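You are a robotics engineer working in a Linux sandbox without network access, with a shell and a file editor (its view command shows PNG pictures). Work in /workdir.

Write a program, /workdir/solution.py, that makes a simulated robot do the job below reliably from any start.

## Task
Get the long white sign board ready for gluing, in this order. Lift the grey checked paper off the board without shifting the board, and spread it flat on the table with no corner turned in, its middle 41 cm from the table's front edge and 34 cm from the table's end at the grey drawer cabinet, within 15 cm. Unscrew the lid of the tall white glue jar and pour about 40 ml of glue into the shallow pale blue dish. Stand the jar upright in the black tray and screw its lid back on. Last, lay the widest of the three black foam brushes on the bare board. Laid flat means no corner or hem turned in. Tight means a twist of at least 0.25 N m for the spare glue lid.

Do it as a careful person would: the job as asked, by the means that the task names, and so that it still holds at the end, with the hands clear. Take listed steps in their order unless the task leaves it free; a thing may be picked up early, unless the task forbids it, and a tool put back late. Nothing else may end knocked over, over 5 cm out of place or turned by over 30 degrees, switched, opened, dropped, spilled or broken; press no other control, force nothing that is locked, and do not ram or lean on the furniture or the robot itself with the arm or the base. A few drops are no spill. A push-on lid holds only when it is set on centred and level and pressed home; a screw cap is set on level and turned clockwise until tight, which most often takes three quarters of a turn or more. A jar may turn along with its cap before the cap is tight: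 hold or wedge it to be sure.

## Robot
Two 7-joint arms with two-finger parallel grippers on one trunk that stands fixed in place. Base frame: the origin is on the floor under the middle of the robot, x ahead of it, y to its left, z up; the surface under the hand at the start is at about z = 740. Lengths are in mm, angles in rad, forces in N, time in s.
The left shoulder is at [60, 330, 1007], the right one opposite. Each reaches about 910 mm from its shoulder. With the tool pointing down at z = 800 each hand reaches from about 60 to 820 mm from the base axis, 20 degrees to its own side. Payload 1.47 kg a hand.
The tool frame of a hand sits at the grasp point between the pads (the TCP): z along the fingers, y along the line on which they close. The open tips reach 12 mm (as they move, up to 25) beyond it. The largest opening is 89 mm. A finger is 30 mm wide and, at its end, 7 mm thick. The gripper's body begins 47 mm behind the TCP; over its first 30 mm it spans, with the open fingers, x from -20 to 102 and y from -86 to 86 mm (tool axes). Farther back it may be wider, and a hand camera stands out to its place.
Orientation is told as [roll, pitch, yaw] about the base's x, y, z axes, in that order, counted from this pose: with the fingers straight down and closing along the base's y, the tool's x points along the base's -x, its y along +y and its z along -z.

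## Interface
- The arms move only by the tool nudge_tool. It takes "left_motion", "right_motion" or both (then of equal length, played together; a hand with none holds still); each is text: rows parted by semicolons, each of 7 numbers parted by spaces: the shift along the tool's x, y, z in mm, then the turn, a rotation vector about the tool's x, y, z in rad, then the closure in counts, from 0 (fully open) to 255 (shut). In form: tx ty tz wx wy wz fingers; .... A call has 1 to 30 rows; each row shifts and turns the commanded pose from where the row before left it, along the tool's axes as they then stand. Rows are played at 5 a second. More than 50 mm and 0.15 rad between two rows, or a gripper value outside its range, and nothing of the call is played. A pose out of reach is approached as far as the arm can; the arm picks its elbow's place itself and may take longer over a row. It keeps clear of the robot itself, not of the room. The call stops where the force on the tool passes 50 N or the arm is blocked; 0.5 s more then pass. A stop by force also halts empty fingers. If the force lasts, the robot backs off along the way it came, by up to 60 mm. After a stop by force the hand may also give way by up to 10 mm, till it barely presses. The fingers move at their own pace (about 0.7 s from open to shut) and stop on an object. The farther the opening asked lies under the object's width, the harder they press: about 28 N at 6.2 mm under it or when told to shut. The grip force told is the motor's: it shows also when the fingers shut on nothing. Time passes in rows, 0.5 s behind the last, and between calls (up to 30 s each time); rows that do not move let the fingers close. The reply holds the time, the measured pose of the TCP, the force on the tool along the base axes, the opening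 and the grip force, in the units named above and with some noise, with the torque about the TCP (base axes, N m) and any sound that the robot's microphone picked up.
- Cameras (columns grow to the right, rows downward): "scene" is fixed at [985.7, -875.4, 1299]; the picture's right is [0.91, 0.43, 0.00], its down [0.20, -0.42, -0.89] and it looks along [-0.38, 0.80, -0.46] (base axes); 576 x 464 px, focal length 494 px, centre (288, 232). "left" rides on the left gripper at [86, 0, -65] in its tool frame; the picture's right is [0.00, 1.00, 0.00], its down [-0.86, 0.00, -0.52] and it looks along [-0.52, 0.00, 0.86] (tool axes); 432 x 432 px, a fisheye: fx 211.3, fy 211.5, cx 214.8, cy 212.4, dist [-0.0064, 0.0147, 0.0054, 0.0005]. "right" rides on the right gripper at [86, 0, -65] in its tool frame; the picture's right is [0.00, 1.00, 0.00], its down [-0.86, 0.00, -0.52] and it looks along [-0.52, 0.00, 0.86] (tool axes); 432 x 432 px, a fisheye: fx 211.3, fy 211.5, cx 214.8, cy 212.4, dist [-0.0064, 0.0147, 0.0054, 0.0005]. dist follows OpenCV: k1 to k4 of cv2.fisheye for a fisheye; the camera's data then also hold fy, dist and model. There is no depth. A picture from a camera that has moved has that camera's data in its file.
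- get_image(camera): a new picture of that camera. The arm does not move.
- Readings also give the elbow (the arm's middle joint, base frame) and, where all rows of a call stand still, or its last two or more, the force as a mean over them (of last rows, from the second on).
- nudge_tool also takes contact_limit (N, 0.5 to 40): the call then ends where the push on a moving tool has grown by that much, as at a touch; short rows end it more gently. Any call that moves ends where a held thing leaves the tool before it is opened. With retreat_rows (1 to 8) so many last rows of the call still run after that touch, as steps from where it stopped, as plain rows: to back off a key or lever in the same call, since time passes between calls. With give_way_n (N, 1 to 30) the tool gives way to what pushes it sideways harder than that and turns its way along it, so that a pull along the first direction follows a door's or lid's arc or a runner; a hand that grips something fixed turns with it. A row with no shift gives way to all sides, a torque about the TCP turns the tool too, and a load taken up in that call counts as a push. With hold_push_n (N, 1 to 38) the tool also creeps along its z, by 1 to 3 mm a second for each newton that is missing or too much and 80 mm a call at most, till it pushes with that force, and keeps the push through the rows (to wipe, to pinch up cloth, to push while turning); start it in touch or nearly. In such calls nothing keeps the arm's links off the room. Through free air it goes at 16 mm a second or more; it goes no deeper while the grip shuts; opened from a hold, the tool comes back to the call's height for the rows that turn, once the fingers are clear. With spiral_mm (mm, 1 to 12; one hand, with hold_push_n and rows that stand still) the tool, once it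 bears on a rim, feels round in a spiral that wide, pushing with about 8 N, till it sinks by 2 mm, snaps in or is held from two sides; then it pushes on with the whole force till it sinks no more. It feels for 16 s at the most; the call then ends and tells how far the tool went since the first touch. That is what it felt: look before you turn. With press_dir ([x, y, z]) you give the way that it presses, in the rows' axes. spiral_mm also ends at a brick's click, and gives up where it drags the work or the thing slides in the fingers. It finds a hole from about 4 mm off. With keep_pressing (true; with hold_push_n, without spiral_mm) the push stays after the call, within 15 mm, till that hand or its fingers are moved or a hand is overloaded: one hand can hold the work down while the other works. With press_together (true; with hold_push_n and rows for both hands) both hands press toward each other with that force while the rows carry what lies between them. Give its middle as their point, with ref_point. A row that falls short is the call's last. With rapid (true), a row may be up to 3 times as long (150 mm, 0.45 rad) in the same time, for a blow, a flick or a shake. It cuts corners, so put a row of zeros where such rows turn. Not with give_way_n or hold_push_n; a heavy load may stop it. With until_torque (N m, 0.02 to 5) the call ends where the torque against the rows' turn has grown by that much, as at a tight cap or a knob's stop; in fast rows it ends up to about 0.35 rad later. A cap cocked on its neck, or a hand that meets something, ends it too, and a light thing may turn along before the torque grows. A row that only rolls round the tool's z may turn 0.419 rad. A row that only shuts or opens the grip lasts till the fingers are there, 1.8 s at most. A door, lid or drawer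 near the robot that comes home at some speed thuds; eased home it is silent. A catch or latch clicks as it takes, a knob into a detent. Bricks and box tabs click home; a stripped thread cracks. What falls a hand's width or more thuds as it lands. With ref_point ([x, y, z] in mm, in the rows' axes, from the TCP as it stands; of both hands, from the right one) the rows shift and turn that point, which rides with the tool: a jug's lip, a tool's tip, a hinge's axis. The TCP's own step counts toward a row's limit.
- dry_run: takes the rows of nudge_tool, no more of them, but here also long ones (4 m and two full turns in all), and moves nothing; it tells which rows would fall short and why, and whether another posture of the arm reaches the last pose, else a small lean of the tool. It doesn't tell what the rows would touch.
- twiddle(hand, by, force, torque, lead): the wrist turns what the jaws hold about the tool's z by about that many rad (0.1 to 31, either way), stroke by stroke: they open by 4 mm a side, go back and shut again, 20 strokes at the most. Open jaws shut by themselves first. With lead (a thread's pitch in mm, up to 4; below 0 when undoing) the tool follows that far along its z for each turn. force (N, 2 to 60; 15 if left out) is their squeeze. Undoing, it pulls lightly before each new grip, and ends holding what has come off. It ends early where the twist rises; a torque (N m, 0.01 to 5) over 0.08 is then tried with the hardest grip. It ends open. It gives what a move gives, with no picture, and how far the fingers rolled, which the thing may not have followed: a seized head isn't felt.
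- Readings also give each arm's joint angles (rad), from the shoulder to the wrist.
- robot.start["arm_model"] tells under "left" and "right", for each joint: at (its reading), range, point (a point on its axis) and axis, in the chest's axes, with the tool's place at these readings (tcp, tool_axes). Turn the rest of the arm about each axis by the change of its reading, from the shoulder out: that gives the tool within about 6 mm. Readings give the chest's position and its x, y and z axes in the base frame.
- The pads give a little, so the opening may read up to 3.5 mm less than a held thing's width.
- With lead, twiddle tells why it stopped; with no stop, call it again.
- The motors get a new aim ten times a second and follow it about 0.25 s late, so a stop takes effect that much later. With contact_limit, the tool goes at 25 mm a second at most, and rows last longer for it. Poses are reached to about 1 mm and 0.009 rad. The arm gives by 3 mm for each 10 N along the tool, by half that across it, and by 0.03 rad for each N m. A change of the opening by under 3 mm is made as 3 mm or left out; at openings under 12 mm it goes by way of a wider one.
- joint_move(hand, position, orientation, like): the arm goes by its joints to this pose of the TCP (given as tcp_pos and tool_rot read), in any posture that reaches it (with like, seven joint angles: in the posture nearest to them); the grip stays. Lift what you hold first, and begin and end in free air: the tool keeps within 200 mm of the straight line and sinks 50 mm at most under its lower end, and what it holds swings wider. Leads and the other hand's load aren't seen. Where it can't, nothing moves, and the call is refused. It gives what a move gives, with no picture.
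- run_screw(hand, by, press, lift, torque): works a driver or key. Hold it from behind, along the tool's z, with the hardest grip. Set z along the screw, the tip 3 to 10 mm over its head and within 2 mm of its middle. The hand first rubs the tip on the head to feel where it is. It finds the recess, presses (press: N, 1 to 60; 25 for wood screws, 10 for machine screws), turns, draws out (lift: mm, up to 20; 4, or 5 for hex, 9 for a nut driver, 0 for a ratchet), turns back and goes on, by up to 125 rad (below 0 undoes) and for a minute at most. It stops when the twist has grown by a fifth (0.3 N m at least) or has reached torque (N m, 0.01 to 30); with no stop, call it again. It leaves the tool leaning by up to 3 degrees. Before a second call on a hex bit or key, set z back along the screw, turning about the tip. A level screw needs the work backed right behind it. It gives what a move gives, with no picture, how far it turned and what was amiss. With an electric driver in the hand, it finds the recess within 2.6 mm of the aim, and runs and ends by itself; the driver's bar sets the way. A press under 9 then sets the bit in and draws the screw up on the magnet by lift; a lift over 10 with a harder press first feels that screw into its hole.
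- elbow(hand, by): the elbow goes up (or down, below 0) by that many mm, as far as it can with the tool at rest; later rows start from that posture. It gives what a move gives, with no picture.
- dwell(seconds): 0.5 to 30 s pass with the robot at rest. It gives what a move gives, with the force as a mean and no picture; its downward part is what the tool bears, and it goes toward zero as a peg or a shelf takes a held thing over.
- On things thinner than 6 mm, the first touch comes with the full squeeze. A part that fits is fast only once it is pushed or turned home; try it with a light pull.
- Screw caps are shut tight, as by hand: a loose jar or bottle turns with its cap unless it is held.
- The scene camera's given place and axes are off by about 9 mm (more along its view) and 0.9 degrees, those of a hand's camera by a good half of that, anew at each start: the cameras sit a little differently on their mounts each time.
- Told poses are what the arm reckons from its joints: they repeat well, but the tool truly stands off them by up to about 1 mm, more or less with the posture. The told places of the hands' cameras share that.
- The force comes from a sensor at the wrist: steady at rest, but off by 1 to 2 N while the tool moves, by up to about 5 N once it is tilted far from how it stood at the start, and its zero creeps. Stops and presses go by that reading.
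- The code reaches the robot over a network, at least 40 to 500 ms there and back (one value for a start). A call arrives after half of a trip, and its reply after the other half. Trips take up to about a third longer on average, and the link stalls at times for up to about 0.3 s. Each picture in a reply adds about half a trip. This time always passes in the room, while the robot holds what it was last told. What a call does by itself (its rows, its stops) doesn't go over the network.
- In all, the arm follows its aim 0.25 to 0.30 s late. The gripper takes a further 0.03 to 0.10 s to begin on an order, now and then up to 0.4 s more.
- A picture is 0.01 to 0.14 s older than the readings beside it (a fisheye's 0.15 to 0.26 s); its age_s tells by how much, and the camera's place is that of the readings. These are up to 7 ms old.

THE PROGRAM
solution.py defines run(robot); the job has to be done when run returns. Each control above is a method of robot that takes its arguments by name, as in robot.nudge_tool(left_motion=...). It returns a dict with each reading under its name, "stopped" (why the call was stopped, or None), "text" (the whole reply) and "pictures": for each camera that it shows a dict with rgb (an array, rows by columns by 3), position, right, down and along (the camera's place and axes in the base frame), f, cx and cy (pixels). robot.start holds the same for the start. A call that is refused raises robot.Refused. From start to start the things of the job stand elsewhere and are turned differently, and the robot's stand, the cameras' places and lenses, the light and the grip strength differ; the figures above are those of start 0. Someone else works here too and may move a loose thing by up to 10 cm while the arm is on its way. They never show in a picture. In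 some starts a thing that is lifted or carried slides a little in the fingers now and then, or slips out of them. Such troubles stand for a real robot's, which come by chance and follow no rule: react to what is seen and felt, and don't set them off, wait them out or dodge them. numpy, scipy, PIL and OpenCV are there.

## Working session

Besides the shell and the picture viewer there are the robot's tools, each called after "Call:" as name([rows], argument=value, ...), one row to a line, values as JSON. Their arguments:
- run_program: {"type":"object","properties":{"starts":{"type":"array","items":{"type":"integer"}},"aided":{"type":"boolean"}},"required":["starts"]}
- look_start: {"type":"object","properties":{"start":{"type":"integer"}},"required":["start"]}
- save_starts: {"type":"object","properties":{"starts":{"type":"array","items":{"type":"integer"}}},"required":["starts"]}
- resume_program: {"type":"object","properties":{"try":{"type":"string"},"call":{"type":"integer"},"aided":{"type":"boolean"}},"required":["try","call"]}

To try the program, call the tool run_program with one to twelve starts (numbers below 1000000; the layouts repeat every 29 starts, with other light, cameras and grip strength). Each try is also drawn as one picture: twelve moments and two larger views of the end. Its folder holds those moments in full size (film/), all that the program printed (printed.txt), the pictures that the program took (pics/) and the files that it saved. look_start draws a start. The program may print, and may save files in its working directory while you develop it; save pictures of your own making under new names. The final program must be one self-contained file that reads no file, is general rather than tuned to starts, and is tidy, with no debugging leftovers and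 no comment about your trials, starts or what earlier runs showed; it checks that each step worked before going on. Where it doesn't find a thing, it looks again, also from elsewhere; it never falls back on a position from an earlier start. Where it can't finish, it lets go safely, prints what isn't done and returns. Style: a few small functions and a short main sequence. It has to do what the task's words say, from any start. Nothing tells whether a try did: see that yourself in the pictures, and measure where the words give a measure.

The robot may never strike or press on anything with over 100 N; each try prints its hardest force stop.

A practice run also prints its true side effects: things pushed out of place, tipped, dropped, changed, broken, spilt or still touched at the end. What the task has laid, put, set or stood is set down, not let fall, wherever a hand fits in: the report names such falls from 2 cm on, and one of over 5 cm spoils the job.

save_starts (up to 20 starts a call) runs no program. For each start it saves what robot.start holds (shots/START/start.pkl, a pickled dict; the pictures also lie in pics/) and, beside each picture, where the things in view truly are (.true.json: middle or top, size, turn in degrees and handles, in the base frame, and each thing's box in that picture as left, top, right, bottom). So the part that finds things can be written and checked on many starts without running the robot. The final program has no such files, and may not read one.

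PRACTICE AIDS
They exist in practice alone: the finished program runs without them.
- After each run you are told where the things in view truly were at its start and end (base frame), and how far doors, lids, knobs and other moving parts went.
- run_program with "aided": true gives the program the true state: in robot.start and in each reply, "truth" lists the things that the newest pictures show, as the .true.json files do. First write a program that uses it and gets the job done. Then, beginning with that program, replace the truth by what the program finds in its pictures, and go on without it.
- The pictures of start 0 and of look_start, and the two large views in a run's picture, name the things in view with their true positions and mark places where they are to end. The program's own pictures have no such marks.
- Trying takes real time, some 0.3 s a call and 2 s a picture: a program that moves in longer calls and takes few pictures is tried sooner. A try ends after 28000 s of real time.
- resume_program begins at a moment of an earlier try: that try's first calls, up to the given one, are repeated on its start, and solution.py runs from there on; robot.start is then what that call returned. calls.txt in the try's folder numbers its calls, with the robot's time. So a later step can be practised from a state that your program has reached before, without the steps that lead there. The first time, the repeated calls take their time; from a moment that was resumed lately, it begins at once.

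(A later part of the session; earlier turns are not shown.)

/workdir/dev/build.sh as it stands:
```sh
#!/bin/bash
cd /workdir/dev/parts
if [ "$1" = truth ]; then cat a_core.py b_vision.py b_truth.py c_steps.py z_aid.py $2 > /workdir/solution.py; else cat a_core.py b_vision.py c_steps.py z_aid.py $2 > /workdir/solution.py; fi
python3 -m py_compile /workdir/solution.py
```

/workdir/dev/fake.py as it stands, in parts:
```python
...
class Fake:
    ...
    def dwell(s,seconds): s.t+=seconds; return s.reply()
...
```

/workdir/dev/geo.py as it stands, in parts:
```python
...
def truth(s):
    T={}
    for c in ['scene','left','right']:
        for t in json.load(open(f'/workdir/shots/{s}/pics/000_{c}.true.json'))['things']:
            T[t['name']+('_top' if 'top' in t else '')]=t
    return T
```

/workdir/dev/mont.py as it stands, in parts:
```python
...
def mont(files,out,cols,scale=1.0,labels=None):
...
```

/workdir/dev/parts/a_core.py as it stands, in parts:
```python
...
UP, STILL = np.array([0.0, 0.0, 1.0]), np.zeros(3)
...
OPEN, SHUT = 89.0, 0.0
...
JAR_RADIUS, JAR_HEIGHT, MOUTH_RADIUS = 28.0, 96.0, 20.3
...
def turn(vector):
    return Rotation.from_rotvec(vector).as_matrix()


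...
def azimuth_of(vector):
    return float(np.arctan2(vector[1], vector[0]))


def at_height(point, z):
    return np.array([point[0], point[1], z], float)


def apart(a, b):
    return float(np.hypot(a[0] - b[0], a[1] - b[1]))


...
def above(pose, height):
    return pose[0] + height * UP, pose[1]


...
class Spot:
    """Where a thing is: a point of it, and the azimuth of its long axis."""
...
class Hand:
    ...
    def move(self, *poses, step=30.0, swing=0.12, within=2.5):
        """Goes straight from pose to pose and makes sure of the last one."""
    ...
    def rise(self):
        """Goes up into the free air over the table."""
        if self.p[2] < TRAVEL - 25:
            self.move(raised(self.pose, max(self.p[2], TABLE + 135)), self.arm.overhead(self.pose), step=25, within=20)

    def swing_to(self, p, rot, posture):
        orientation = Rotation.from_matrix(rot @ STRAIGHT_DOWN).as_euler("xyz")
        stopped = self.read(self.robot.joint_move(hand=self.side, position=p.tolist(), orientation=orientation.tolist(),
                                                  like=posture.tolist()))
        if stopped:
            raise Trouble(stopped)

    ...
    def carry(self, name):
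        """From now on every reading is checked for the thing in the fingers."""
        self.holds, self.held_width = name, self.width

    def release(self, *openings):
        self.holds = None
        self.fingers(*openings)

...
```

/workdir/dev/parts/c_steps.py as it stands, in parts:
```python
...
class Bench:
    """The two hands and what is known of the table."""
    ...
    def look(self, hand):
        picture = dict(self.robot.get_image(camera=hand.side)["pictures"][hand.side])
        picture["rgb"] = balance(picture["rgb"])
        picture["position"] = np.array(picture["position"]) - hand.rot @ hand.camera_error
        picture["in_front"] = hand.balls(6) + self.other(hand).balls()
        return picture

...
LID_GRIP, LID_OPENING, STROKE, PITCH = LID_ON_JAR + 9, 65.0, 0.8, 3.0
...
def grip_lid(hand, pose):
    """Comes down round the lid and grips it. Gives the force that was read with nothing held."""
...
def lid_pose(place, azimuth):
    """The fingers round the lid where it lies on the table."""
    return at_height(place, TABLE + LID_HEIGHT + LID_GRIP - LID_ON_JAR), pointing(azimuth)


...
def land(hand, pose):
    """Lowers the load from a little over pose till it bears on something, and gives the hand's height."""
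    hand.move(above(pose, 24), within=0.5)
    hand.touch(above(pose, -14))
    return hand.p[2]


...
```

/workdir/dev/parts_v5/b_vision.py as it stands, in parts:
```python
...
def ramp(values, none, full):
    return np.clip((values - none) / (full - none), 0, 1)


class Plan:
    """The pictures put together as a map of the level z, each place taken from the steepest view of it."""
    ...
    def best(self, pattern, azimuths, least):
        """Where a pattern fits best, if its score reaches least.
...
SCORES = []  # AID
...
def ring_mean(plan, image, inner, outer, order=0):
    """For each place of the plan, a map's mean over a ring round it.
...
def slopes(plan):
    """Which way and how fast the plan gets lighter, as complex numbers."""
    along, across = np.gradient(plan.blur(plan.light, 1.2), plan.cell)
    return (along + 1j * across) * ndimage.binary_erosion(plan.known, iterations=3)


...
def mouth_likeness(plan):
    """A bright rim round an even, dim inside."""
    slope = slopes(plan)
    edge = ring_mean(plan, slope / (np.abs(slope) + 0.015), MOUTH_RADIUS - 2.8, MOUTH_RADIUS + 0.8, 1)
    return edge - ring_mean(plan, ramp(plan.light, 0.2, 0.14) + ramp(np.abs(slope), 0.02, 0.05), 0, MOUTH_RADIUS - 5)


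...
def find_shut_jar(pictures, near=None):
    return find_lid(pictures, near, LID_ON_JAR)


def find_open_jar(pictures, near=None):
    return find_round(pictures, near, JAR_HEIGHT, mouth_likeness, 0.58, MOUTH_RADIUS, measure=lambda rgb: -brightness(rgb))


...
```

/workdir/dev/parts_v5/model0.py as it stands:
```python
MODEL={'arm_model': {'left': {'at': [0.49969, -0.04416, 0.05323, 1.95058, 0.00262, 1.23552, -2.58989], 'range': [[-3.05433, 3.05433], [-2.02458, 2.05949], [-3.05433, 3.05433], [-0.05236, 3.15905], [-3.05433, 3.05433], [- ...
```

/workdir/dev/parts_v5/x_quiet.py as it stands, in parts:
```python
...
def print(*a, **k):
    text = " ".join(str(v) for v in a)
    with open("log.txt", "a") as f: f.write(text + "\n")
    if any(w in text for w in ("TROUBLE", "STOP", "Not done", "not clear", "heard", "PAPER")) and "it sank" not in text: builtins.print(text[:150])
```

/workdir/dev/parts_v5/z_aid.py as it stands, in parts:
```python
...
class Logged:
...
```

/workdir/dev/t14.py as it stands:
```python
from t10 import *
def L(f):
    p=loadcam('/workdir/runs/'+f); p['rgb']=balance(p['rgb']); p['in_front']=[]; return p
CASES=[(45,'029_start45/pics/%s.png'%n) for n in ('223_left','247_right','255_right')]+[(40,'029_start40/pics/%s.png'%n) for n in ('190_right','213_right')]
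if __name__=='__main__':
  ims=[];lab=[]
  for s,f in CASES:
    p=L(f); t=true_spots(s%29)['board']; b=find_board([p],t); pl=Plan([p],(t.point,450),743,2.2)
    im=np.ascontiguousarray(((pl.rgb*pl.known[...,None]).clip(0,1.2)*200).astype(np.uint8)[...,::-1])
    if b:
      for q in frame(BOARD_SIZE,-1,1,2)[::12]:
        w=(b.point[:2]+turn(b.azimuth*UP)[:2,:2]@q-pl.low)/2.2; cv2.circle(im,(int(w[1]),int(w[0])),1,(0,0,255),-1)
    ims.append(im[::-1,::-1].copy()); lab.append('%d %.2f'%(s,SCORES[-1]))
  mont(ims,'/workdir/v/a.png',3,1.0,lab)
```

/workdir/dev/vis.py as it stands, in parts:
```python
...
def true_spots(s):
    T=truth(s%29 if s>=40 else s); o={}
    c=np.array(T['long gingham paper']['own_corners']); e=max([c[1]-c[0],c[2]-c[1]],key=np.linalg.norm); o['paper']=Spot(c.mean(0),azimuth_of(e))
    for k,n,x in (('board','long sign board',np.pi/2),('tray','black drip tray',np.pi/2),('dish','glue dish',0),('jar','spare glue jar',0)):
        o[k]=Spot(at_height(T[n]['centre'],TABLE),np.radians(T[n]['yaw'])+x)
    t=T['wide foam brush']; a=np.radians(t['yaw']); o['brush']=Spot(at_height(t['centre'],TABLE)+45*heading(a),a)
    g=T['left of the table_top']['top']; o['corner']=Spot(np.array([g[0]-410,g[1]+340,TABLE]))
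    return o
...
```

```bash
cd /workdir/dev; bash build.sh dev; ls ../runs/057_start67/pics/*.png | xargs -n1 basename | tr '\n' ' '; grep -h -o "jar[(:][^ ]* *[^ ]*) [0-9.]*\|jar:NONE [0-9.]*" ../runs/057_*/log.txt | awk '{print $NF}' | sort -n | tr '\n' ' '; echo; for s in 70 47 48 50 51 52 53 54; do echo "== $s"; grep -E "puddle|lid laid|lid set|on the rim|screw |MOVED|slide|TROUBLE|brush down" ../runs/057_start$s/log.txt | cut -c1-150 | sed 's/^ *[0-9.]* #[0-9]* //' | tr '\n' ';'; echo; done
```

```text
000_left.png 000_right.png 000_scene.png 002_right.png 005_left.png 007_right.png 009_right.png 012_left.png 014_left.png 019_right.png 023_right.png 037_scene.png 043_left.png 048_right.png 054_left.png 056_left.png 058_left.png 070_left.png 105_left.png 109_left.png 112_left.png 115_left.png 118_left.png 121_left.png 125_left.png 128_left.png 131_left.png 135_left.png 138_left.png 142_left.png 150_left.png 162_left.png 170_left.png 178_left.png 180_left.png 182_left.png 185_left.png 194_left.png 201_right.png 205_left.png 207_left.png 209_left.png 220_left.png 228_right.png 231_left.png 233_left.png 235_left.png 244_left.png 250_right.png 281_right.png 291_right.png 295_right.png 299_right.png 310_left.png 314_right.png 318_right.png 335_right.png 339_right.png -7.8) -0.8) -0.8) +0.4) +0.6) +0.8) +2.4) +3.4) +4.2) +6.6) 0.55 0.56 0.56 0.59 0.60 0.61 0.62 0.63 0.63 0.64 0.65 0.66 0.71 0.71 0.73 0.75 0.77 0.77 0.77 0.78 0.78 0.79 0.80 0.80 0.81 0.83 0.85 0.85 0.85 0.87 0.87 0.88 0.88 0.88 0.88 0.89 0.89 0.89 0.89 0.90 0.90 0.90 0.90 0.90 0.90 0.91 0.91 0.91 0.91 0.91 0.92 0.92 0.92 0.92 0.92 0.93 0.93 0.93 0.94 0.94 0.94 0.94 0.95 0.95 0.95 0.96 0.97 0.97 0.98 1.00 1.01 1.02 1.02 1.02 1.03 1.03 1.03 1.03 1.06 1.06 1.06 1.07 1.07 1.07 1.10 1.12 1.13 1.15 
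== 70
TROUBLE move_paper the paper did not come along;lid laid [0.57 0.07 0.2 ] [180. -90.  23.];puddle 72 9.6 (24.7, 51.1, 0.57);puddle 80.8 19.33 (34.8, 51.2, 0.54);puddle 45 44.35 (42.4, 51.3, 0.57);on the rim 8.4 [-0.18 -0.4   8.1 ];lid set 8.4 [-0.68  1.2   0.7 ];screw 6.3 854.6 49.6 [-0.07  0.02  0.48];slide [  9.   -15.59   0.  ] 2.84;brush down 10.0 [ 0.68  0.67 -0.26];
== 47
TROUBLE move_paper the paper did not come along;lid laid [ 0.3  -0.11  1.6 ] [180. -45.  23.];puddle 69 7.42 (21.2, 51.6, 0.47);puddle 78.57 23.31 (38.0, 51.5, 0.42);puddle 45 32.69 (41.1, 51.5, 0.47);lid set 8.0 [-0.46  0.32 -0.8 ];screw 6.28 856.2 50.0 [-0.03 -0.01  0.45];slide [0. 0. 0.] 28.44;brush down 10.1 [ 0.09  0.25 -0.46];
== 48
lid laid [-0.91  0.53  0.4 ] [ 180. -135.   23.];puddle 72 20.78 (36.0, 51.6, 0.54);puddle 77.45 24.98 (39.3, 51.7, 0.56);puddle 45 32.65 (41.1, 51.7, 0.53);on the rim 8.3 [-0.81 -0.33  8.  ];lid set 8.3 [-2.11  2.37 -0.3 ];screw 6.28 855.4 50.9 [0.05 0.01 0.45];slide [0. 0. 0.] 215.83;brush down 10.1 [0.51 1.04 0.04];   call 206 nudge_tool MOVED wide foam brush [ 734. -189.  751.] -> [ 733. -184.  751.] tilt 1 in hand [-37.   1.  14.] -> [-38.  -4.  54.];
== 50
lid laid [0.03 0.51 1.4 ] [  0. 135.  23.];puddle 66 3.08 (13.4, 51.7, 0.56);puddle 69 11.77 (27.1, 51.9, 0.53);puddle 77.27 37.13 (41.6, 51.4, 0.52);puddle 45 32.97 (41.2, 51.8, 0.66);on the rim 8.6 [ 0.21 -0.81  8.  ];lid set 8.6 [ 5.71 -3.61 -0.2 ];screw 6.28 854.6 50.7 [0.03 0.03 0.45];slide [0. 0. 0.] 70.27;brush down 10.1 [-0.1   0.24  0.25];
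== 51
TROUBLE move_paper the paper did not come along;lid laid [0.38 0.07 0.5 ] [  45. -135.   23.];puddle 69 13.7 (29.3, 52.3, 0.4);puddle 76.69 24.91 (39.2, 52.2, 0.43);puddle 45 29.23 (40.3, 53.0, 0.42);lid set 8.2 [ 0.91  0.12 -0.6 ];screw 6.28 854.8 50.4 [0.02 0.   0.46];slide [0. 0. 0.] 72.65;brush down 10.1 [-0.09  0.76  0.44];   call 213 nudge_tool MOVED wide foam brush [ 734. -177.  750.] -> [ 734. -181.  751.] tilt 1 in hand [-39.  -1.  15.] -> [-39.   2.  15.];
== 52
lid laid [-0.12 -0.02  1.5 ] [90. 90. 23.];puddle 72 9.48 (24.5, 52.0, 0.68);puddle 80.84 31.92 (40.9, 52.2, 0.67);puddle 45 39.16 (41.9, 52.1, 0.72);on the rim 9.0 [-0.79 -0.72  8.5 ];lid set 9.0 [ 2.41 -0.92  0.  ];screw 6.33 854.9 49.6 [0.   0.02 0.49];TROUBLE move_brush the brush is not where it was;   call 215 nudge_tool MOVED wide foam brush [ 314. -370.  746.] -> [ 309. -373.  746.] tilt 1 in hand [19.  7. 20.] -> [20.  1. 20.];slide [0. 0. 0.] 196.22;brush down 10.0 [ 0.59  0.04 -1.6 ];
== 53
lid laid [-0.59 -0.35  1.  ] [225. 135.  23.];puddle 66 13.4 (28.9, 52.0, 0.61);puddle 74.22 48.28 (42.9, 52.1, 0.58);puddle 45 38.37 (41.8, 52.1, 0.56);   call 135 nudge_tool MOVED spare glue lid [526.  40. 748.] -> [526.  40. 957.] tilt 0 in hand [-0.  1. 16.] -> [-1.  0. 12.];   call 136 joint_move MOVED spare glue lid [526.  40. 957.] -> [303. -91. 964.] tilt 0 in hand [-1.  0. 12.] -> [-0. -0.  6.];lid set 8.1 [ -0.29   0.44 -10.2 ];screw 6.29 854.4 50.7 [0.   0.03 0.45];slide [0. 0. 0.] 131.5;brush down 9.9 [ 0.29  0.22 -0.65];
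== 54
lid laid [-0.16 -1.17  1.2 ] [225.  45.  23.];puddle 66 2.46 (12.3, 52.4, 0.64);puddle 69 9.93 (25.0, 52.5, 0.58);puddle 77.82 27.82 (40.0, 52.1, 0.63);puddle 45 27.17 (39.8, 52.0, 0.63);lid set 8.1 [ 0.61 -0.7  -0.7 ];screw 6.28 855.6 50.4 [-0.05 -0.03  0.45];slide [0. 0. 0.] 177.65;brush down 10.0 [ 0.5  -0.2  -0.66];
```

```bash
cd /workdir/dev; cat > t22.py <<'E'
from t14 import *
import sys
ims=[];lab=[]
for n,c in (('057_start67/pics/162_left',(349,-60)),('057_start67/pics/194_left',(349,-60)),('057_start67/pics/220_left',(349,-60)),('057_start67/pics/180_left',(349,-60))):
    p=L(n+'.png'); pl=Plan([p],(np.array([*c,0.]),70),840,0.45); s=find_open_jar([p],Spot(np.array([*c,744.])))
    ims.append(np.ascontiguousarray((((pl.rgb*pl.known[...,None]).clip(0,1.2))*210).astype(np.uint8)[::-1,::-1,::-1])); lab.append('%s %.2f'%(n[-8:],SCORES[-1]))
for r in (70,48,50,52):
    fs=sorted(glob.glob('/workdir/runs/057_start%d/pics/*.png'%r)); best=[]
    tr=true_spots(r%29)['tray'].point
    for f in fs[10:]:
        if 'scene' in f: continue
        p=L(f[len('/workdir/runs/'):])
        if abs(p['position'][2]-1035)<6 and apart(p['position'],tr)<110: best.append((f,p))
    f,p=best[-1]; pl=Plan([p],(tr,70),840,0.45); s=find_open_jar([p],Spot(at_height(tr,744.)))
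    ims.append(np.ascontiguousarray((((pl.rgb*pl.known[...,None]).clip(0,1.2))*210).astype(np.uint8)[::-1,::-1,::-1])); lab.append('%d %s %.2f'%(r,f[-13:-4],SCORES[-1]))
mont(ims,'/workdir/v/a.png',4,1.0,lab)
E
python3 t22.py && echo ok; grep -A3 -B3 "on the rim" ../runs/057_start{50,48,52,70}/log.txt | grep -v puddle | cut -c14-170; cat parts/x_stretch.py parts/x_press.py
```

```text
ok
tart50/log.txt-      saw tray(-3.5 +0.2) 0.85 lid(-2.0 +0.9) 1.03 jar(-0.4 +0.9) 0.91
tart50/log.txt: 298.1 #152 on the rim 8.6 [ 0.21 -0.81  8.  ]
tart50/log.txt-      true spare glue lid [282.0, -114.0, 847.0] 164.0 0 [839.0, 855.0]
tart50/log.txt-      true spare glue jar [283.0, -115.0, 792.0] 125.0 0 [744.0, 840.0]
tart50/log.txt- 315.7 #153 lid set 8.6 [ 5.71 -3.61 -0.2 ]

tart48/log.txt-      saw tray(-0.6 -1.2) 0.95 lid(+0.1 +0.3) 1.02 jar(-0.6 +0.2) 0.95
tart48/log.txt: 331.2 #153 on the rim 8.3 [-0.81 -0.33  8.  ]
tart48/log.txt-      true spare glue lid [344.0, -32.0, 847.0] 72.0 0 [839.0, 855.0]
tart48/log.txt-      true spare glue jar [345.0, -31.0, 792.0] 61.0 0 [744.0, 840.0]
tart48/log.txt- 349.1 #154 lid set 8.3 [-2.11  2.37 -0.3 ]

tart52/log.txt-      saw tray(-0.1 -2.3) 0.92 lid(-1.1 +0.9) 0.86 jar(-1.5 +0.3) 0.85
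tart52/log.txt: 330.2 #159 on the rim 9.0 [-0.79 -0.72  8.5 ]
tart52/log.txt-      true spare glue lid [321.0, -33.0, 847.0] -82.0 0 [840.0, 855.0]
tart52/log.txt-      true spare glue jar [324.0, -33.0, 792.0] -88.0 0 [744.0, 840.0]
tart52/log.txt-   call 160 nudge_tool STOP stopped in row 3 (left hand): it sank and bears again, or is held from two sides; the commanded pose is now the me

tart70/log.txt-      saw tray(+0.9 -0.0) 0.88 lid(-0.9 -0.7) 0.98 jar(-0.2 -1.4) 0.92
tart70/log.txt: 346.9 #172 on the rim 8.4 [-0.18 -0.4   8.1 ]
tart70/log.txt-      true spare glue lid [306.0, -188.0, 847.0] -14.0 3 [838.0, 856.0]
tart70/log.txt-      true spare glue jar [306.0, -185.0, 792.0] -51.0 0 [744.0, 840.0]
tart70/log.txt-   call 173 nudge_tool STOP stopped in row 3 (right hand): it sank and bears again, or is held from two sides; the commanded pose is now the m

import os
def show(b, tag):
    for t in b.robot.get_image(camera="scene")["truth"]:
        if "paper" in t["name"]:
            c = np.array(t["own_corners"]); print(tag, t["centre"], "open", t["lies_open"], "top", t["top_z"], "sides", np.linalg.norm((c - np.roll(c, 1, 0))[:, :2], axis=1).round(), c[:, 2])

def run(robot):
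    robot = Logged(robot); robot.start = {**robot.start, **MODEL, **robot.dwell(seconds=0.5)}
    b = Bench(robot); left, hand = b.hands; hand.opening = SHUT
    lay = hand.pose; down = (hand.rot.T @ -UP).tolist()
    show(b, "down"); b.look(hand)
    hand.fingers(14, 22, 30, 30); show(b, "ajar"); b.look(hand)
    for force in (12, 24):
        hand.touch(above(lay, -12), 4)
        hand.fingers(30, 30, 30, 30, *np.linspace(30, 66, 12), 66, hold_push_n=force, press_dir=down); print(hand.p - lay[0], hand.force, hand.moment); show(b, "spread %d" % force); b.look(hand)
        hand.move(above(lay, 45), step=10); show(b, "lifted"); b.look(hand)
        hand.fingers(30, 30, 30)

def show(robot, tag):
    for t in robot.get_image(camera="scene")["truth"]:
        if "paper" in t["name"]:
            c = np.array(t["own_corners"]); print(tag, t["lies_open"], "top", t["top_z"], np.linalg.norm((c - np.roll(c, 1, 0))[:, :2], axis=1).round().astype(int))

def spread(hand, lay):
    hand.touch(above(lay, -12), 2)
    hand.release(14, 22, 30, 30)
    hand.move(above(lay, 45), step=10); show(hand.robot, "let go")
    hand.opening = SHUT
    presses = [(hand, 0, [(lay[0] + 45 * UP, lay[1] @ turn(way * np.pi / 2 * UP))]) for way in (-1, 1)]
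    pose = rank(presses, [], SHUT, from_here=True)[0][1][0]
    hand.move(pose)
    hand.touch(above(pose, -60), 6); print(hand.p - lay[0])
    hand.move(above(pose, 15), step=12); show(hand.robot, "pressed")

SKIP = ("unscrew", "pour", "stand_jar", "screw_on", "move_brush")
_log = log
def log(bench, tag, *v):
    if tag != "glance": _log(bench, tag, *v)
```

View /workdir/v/a.png

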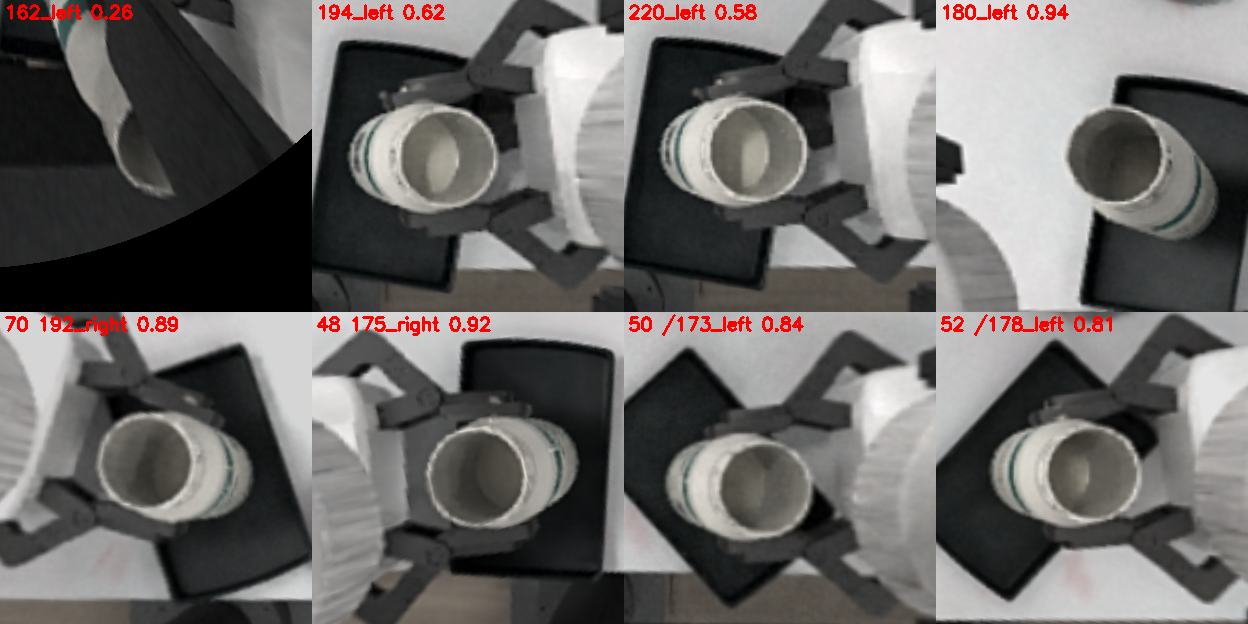

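```bash
cd /workdir/dev; grep -h "lid laid" ../runs/057_start{70,53}/log.txt; cut -c1-200 parts/model0.py; sed -n '84,92p' ../runs/057_start70/calls.txt; cat > parts/x_slide.py <<'E'

def run(robot):
    robot = Logged(robot); robot.start = {**robot.start, **MODEL, **robot.dwell(seconds=0.5)}
    np.set_printoptions(precision=1, suppress=True, linewidth=200)
    b = Bench(robot); hand = min(b.hands, key=lambda h: h.rot[2, 2]); hand.opening = SHUT
    def rel():
        return (np.array(robot.truth["spare glue lid"]["centre"]) - hand.p) @ hand.rot
    hand.release(56, LID_OPENING); hand.move(above(hand.pose, 100)); b.look(hand); robot.dwell(seconds=0.5)
    az0 = azimuth_of(hand.rot[:, 0]); home = np.array(robot.truth["spare glue lid"]["centre"])
    import builtins; keep = builtins.print
    for k in range(10):
        place = np.array(robot.truth["spare glue lid"]["centre"]); pose = lid_pose(place, az0 + 0.045 * k - 0.2)
        grip_lid(hand, pose); hand.carry("lid"); out = [hand.width, rel()]
        try:
            hand.rise(); out.append(rel()[2]); over, q = hand.pose, hand.joints
            for _ in range(2):
                hand.swing_to(over[0] + [60, hand.sign * 120, 0], over[1] @ turn(0.6 * UP), q); out.append(rel()[2])
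                hand.swing_to(*over, q); out.append(rel()[2])
            land(hand, lid_pose(home, az0))
        except Trouble as t:
            print(k, *out, t); return
        print(k, robot.truth["spare glue lid"]["yaw"] - np.degrees(azimuth_of(hand.rot[:, 0])).round(), *[np.round(o, 1) for o in out])
        hand.release(56, LID_OPENING); hand.move(above(hand.pose, 40))
E
bash build.sh dev "model0.py x_slide.py"
```

```text
 215.7 #91 lid laid [0.57 0.07 0.2 ] [180. -90.  23.]
 173.9 #73 lid laid [-0.59 -0.35  1.  ] [225. 135.  23.]

MODEL={'arm_model': {'left': {'at': [0.49969, -0.04416, 0.05323, 1.95058, 0.00262, 1.23552, -2.58989], 'range': [[-3.05433, 3.05433], [-2.02458, 2.05949], [-3.05433, 3.05433], [-0.05236, 3.15905], [-3
84 202.8 s nudge_tool
85 204.6 s nudge_tool
86 208.6 s joint_move
87 210.0 s nudge_tool
88 211.7 s nudge_tool
89 212.6 s nudge_tool
90 213.6 s nudge_tool
91 215.7 s nudge_tool
92 217.3 s nudge_tool
```

Call:
resume_program(try="057_start70", call=91, aided=true)

```text
start 70: the program ran to its end; ended at 498 s after 165 calls; force stops 0; side effects: spare glue jar is still touched; picture: runs/061_start70/film.png
truly, at the start (base frame, mm): long gingham paper middle [816.0, -235.0, 745.0], its own corners [[679.0, -154.0, 745.0], [673.0, -304.0, 745.0], [952.0, -316.0, 745.0], [959.0, -166.0, 745.0]], 100% lying open; left of the table top [635.0, 70.0, 740.0], turned -90.0 degrees; spare glue jar middle [248.0, -442.0, 788.0], turned -40.0 degrees; glue dish middle [480.0, -160.0, 757.0], turned -90.0 degrees; black drip tray top [306.0, -186.0, 743.0], turned -71.0 degrees; wide foam brush middle [352.0, -292.0, 746.0], turned 176.0 degrees; long sign board middle [903.0, -234.0, 742.0], turned -89.0 degrees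; spare glue lid middle [248.0, -442.0, 832.0], turned -40.0 degrees; wide foam brush head middle [273.0, -286.0, 747.0]; black drip tray middle [305.0, -186.0, 748.0], turned -71.0 degrees; house-shaped wooden box middle [643.0, -539.0, 758.0], turned -130.0 degrees; red house plaque middle [639.0, -543.0, 749.0], turned -130.0 degrees
truly, at the end (base frame, mm): long gingham paper middle [624.0, 99.0, 747.0], its own corners [[480.0, 160.0, 740.0], [486.0, 27.0, 741.0], [765.0, 29.0, 740.0], [760.0, 179.0, 740.0]], 99% lying open; left of the table top [635.0, 70.0, 740.0], turned -90.0 degrees; spare glue jar middle [248.0, -442.0, 788.0], turned -40.0 degrees; glue dish middle [480.0, -160.0, 757.0], turned -90.0 degrees; black drip tray top [306.0, -186.0, 743.0], turned -71.0 degrees; wide foam brush middle [352.0, -292.0, 746.0], turned 176.0 degrees; long sign board middle [903.0, -234.0, 742.0], turned -89.0 degrees; spare glue lid middle [481.0, -280.0, 747.0], turned 89.0 degrees; wide foam brush head middle [273.0, -286.0, 747.0]; black drip tray middle [305.0, -186.0, 748.0], turned -71.0 degrees; house-shaped wooden box middle [643.0, -539.0, 758.0], turned -130.0 degrees; red house plaque middle [639.0, -543.0, 749.0], turned -130.0 degrees; black candle holder middle [737.0, -530.0, 799.0], turned -90.0 degrees; short foam dauber head middle [817.0, -492.0, 793.0]; short foam dauber middle [817.0, -492.0, 758.0], turned -90.0 degrees; round foam dauber head middle [802.0, -522.0, 804.0]
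0 44.0 50.3 [-0.5  0.  14.8] 15.3 15.5 15.5 15.1 15.2
1 53.0 49.6 [ 0.4  0.3 14.9] 15.2 15.5 15.1 15.2 15.2
2 59.0 50.3 [-0.6  0.6 15.3] 15.6 15.3 15.5 15.0 15.1
3 62.0 50.8 [-0.8 -0.3 15.7] 15.9 16.3 16.1 15.8 15.9
4 63.0 50.8 [ 0.  -0.1 16.2] 15.6 16.1 15.5 15.6 15.8
5 62.0 50.8 [ 0.1  0.4 16.3] 15.6 15.5 15.5 15.6 15.7
6 57.0 50.3 [ 0.4  0.5 14.8] 15.3 15.2 15.3 14.8 14.9
7 50.0 49.6 [-0.3  0.3 15.1] 15.2 15.9 15.4 15.4 15.3
8 42.0 50.8 [ 0.4  0.1 15.7] 15.9 15.7 15.6 16.4 15.9
9 29.0 50.0 [ 0.4  0.7 15.3] 15.7 15.2 15.1 15.4 15.5
```

```bash
cd /workdir/dev; bash build.sh dev; cat > t23.py <<'E'
from t14 import *
import pickle,os
if not os.path.exists('/tmp/mouths.pkl'):
    C=[]
    for d in sorted(glob.glob('/workdir/runs/04[89]_*')+glob.glob('/workdir/runs/05[57]_*')+glob.glob('/workdir/runs/029_*')):
        s=int(d.split('start')[1]); tr=true_spots(s%29)['tray'].point
        for f in sorted(glob.glob(d+'/pics/*.png'))[25:]:
            if 'scene' in f: continue
            p=L(f[len('/workdir/runs/'):])
            if apart(p['position'],tr)<150 and 1000<p['position'][2]<1200 and p['along'][2]<-0.7:
                near=Spot(at_height(tr,744.)); sp=find_open_jar([p],near); sc=SCORES[-1]; find_shut_jar([p],near)
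                if SCORES[-1]<0.8: C.append((f[14:],Plan([p],(tr,170),840,2.2),tr,sc))
    pickle.dump(C,open('/tmp/mouths.pkl','wb'))
C=pickle.load(open('/tmp/mouths.pkl','rb'))
def v0(plan): return mouth_likeness(plan)
def v1(plan):
    slope = slopes(plan)
    edge = ring_mean(plan, slope / (np.abs(slope) + 0.008), MOUTH_RADIUS - 2.8, MOUTH_RADIUS + 0.8, 1)
    return edge - ring_mean(plan, ramp(plan.light, 0.2, 0.14) + ramp(np.abs(slope), 0.03, 0.07), 0, MOUTH_RADIUS - 5)
def v2(plan):
    slope = slopes(plan)
    edge = ring_mean(plan, slope / (np.abs(slope) + 0.012), MOUTH_RADIUS - 2.8, MOUTH_RADIUS + 0.2, 1)
    return edge - ring_mean(plan, ramp(plan.light, 0.2, 0.14) + ramp(np.abs(slope), 0.03, 0.07), 0, MOUTH_RADIUS - 5)
R=[]
for f,pl,tr,sc in C:
    d=np.hypot(pl.x-tr[0],pl.y-tr[1]); row=[]
    for v in (v0,v1,v2):
        m=np.where(ring_mean(pl,pl.known,0,MOUTH_RADIUS+4)>0.97,v(pl),-9); row+=[m[d<16].max(),m[d>28].max()]
    R.append(row)
R=np.array(R); np.set_printoptions(precision=2,suppress=True,linewidth=200)
for i in np.argsort(R[:,0])[:26]: print(C[i][0],R[i])
print(len(R),'false max',R[:,1::2].max(0),np.percentile(R[:,1::2],90,axis=0),'median true',np.median(R[:,::2],axis=0))
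E
python3 t23.py
```

```text
057_start67/pics/244_left.png [-0.13  0.29  0.07  0.39  0.06  0.33]
057_start70/pics/245_right.png [0.   0.43 0.   0.52 0.   0.49]
049_start41/pics/204_right.png [0.01 0.43 0.03 0.53 0.03 0.49]
057_start67/pics/235_left.png [0.08 0.48 0.17 0.53 0.19 0.52]
057_start67/pics/220_left.png [0.29 0.28 0.52 0.35 0.49 0.31]
055_start67/pics/202_left.png [0.39 0.3  0.64 0.37 0.6  0.33]
057_start59/pics/298_right.png [0.4  0.35 0.5  0.45 0.52 0.39]
057_start67/pics/170_left.png [0.4  0.31 0.64 0.37 0.6  0.34]
057_start59/pics/269_right.png [0.41 0.33 0.54 0.42 0.54 0.37]
057_start59/pics/212_right.png [0.41 0.35 0.5  0.45 0.52 0.39]
057_start67/pics/194_left.png [0.42 0.3  0.66 0.36 0.61 0.32]
057_start59/pics/327_right.png [0.44 0.38 0.55 0.48 0.55 0.42]
057_start59/pics/355_right.png [0.44 0.31 0.55 0.4  0.54 0.35]
057_start59/pics/239_right.png [0.45 0.35 0.55 0.46 0.56 0.39]
048_start44/pics/148_left.png [0.48 0.22 0.7  0.28 0.69 0.24]
055_start59/pics/216_right.png [0.49 0.35 0.61 0.44 0.58 0.39]
057_start67/pics/201_right.png [0.51 0.47 0.65 0.51 0.61 0.51]
049_start60/pics/202_left.png [0.52 0.24 0.74 0.34 0.68 0.3 ]
055_start59/pics/190_right.png [0.53 0.32 0.61 0.42 0.59 0.36]
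057_start59/pics/303_left.png [0.53 0.33 0.65 0.43 0.69 0.38]
055_start58/pics/144_right.png [0.54 0.2  0.63 0.34 0.67 0.28]
055_start67/pics/184_right.png [0.54 0.48 0.69 0.53 0.65 0.52]
057_start67/pics/209_left.png [0.55 0.47 0.67 0.54 0.68 0.52]
049_start49/pics/158_right.png [0.55 0.38 0.67 0.46 0.6  0.42]
057_start67/pics/178_left.png [0.55 0.49 0.66 0.54 0.64 0.53]
055_start59/pics/208_left.png [0.56 0.34 0.66 0.44 0.69 0.38]
89 false max [0.52 0.61 0.57] [0.47 0.58 0.53] median true [0.64 0.74 0.75]
```

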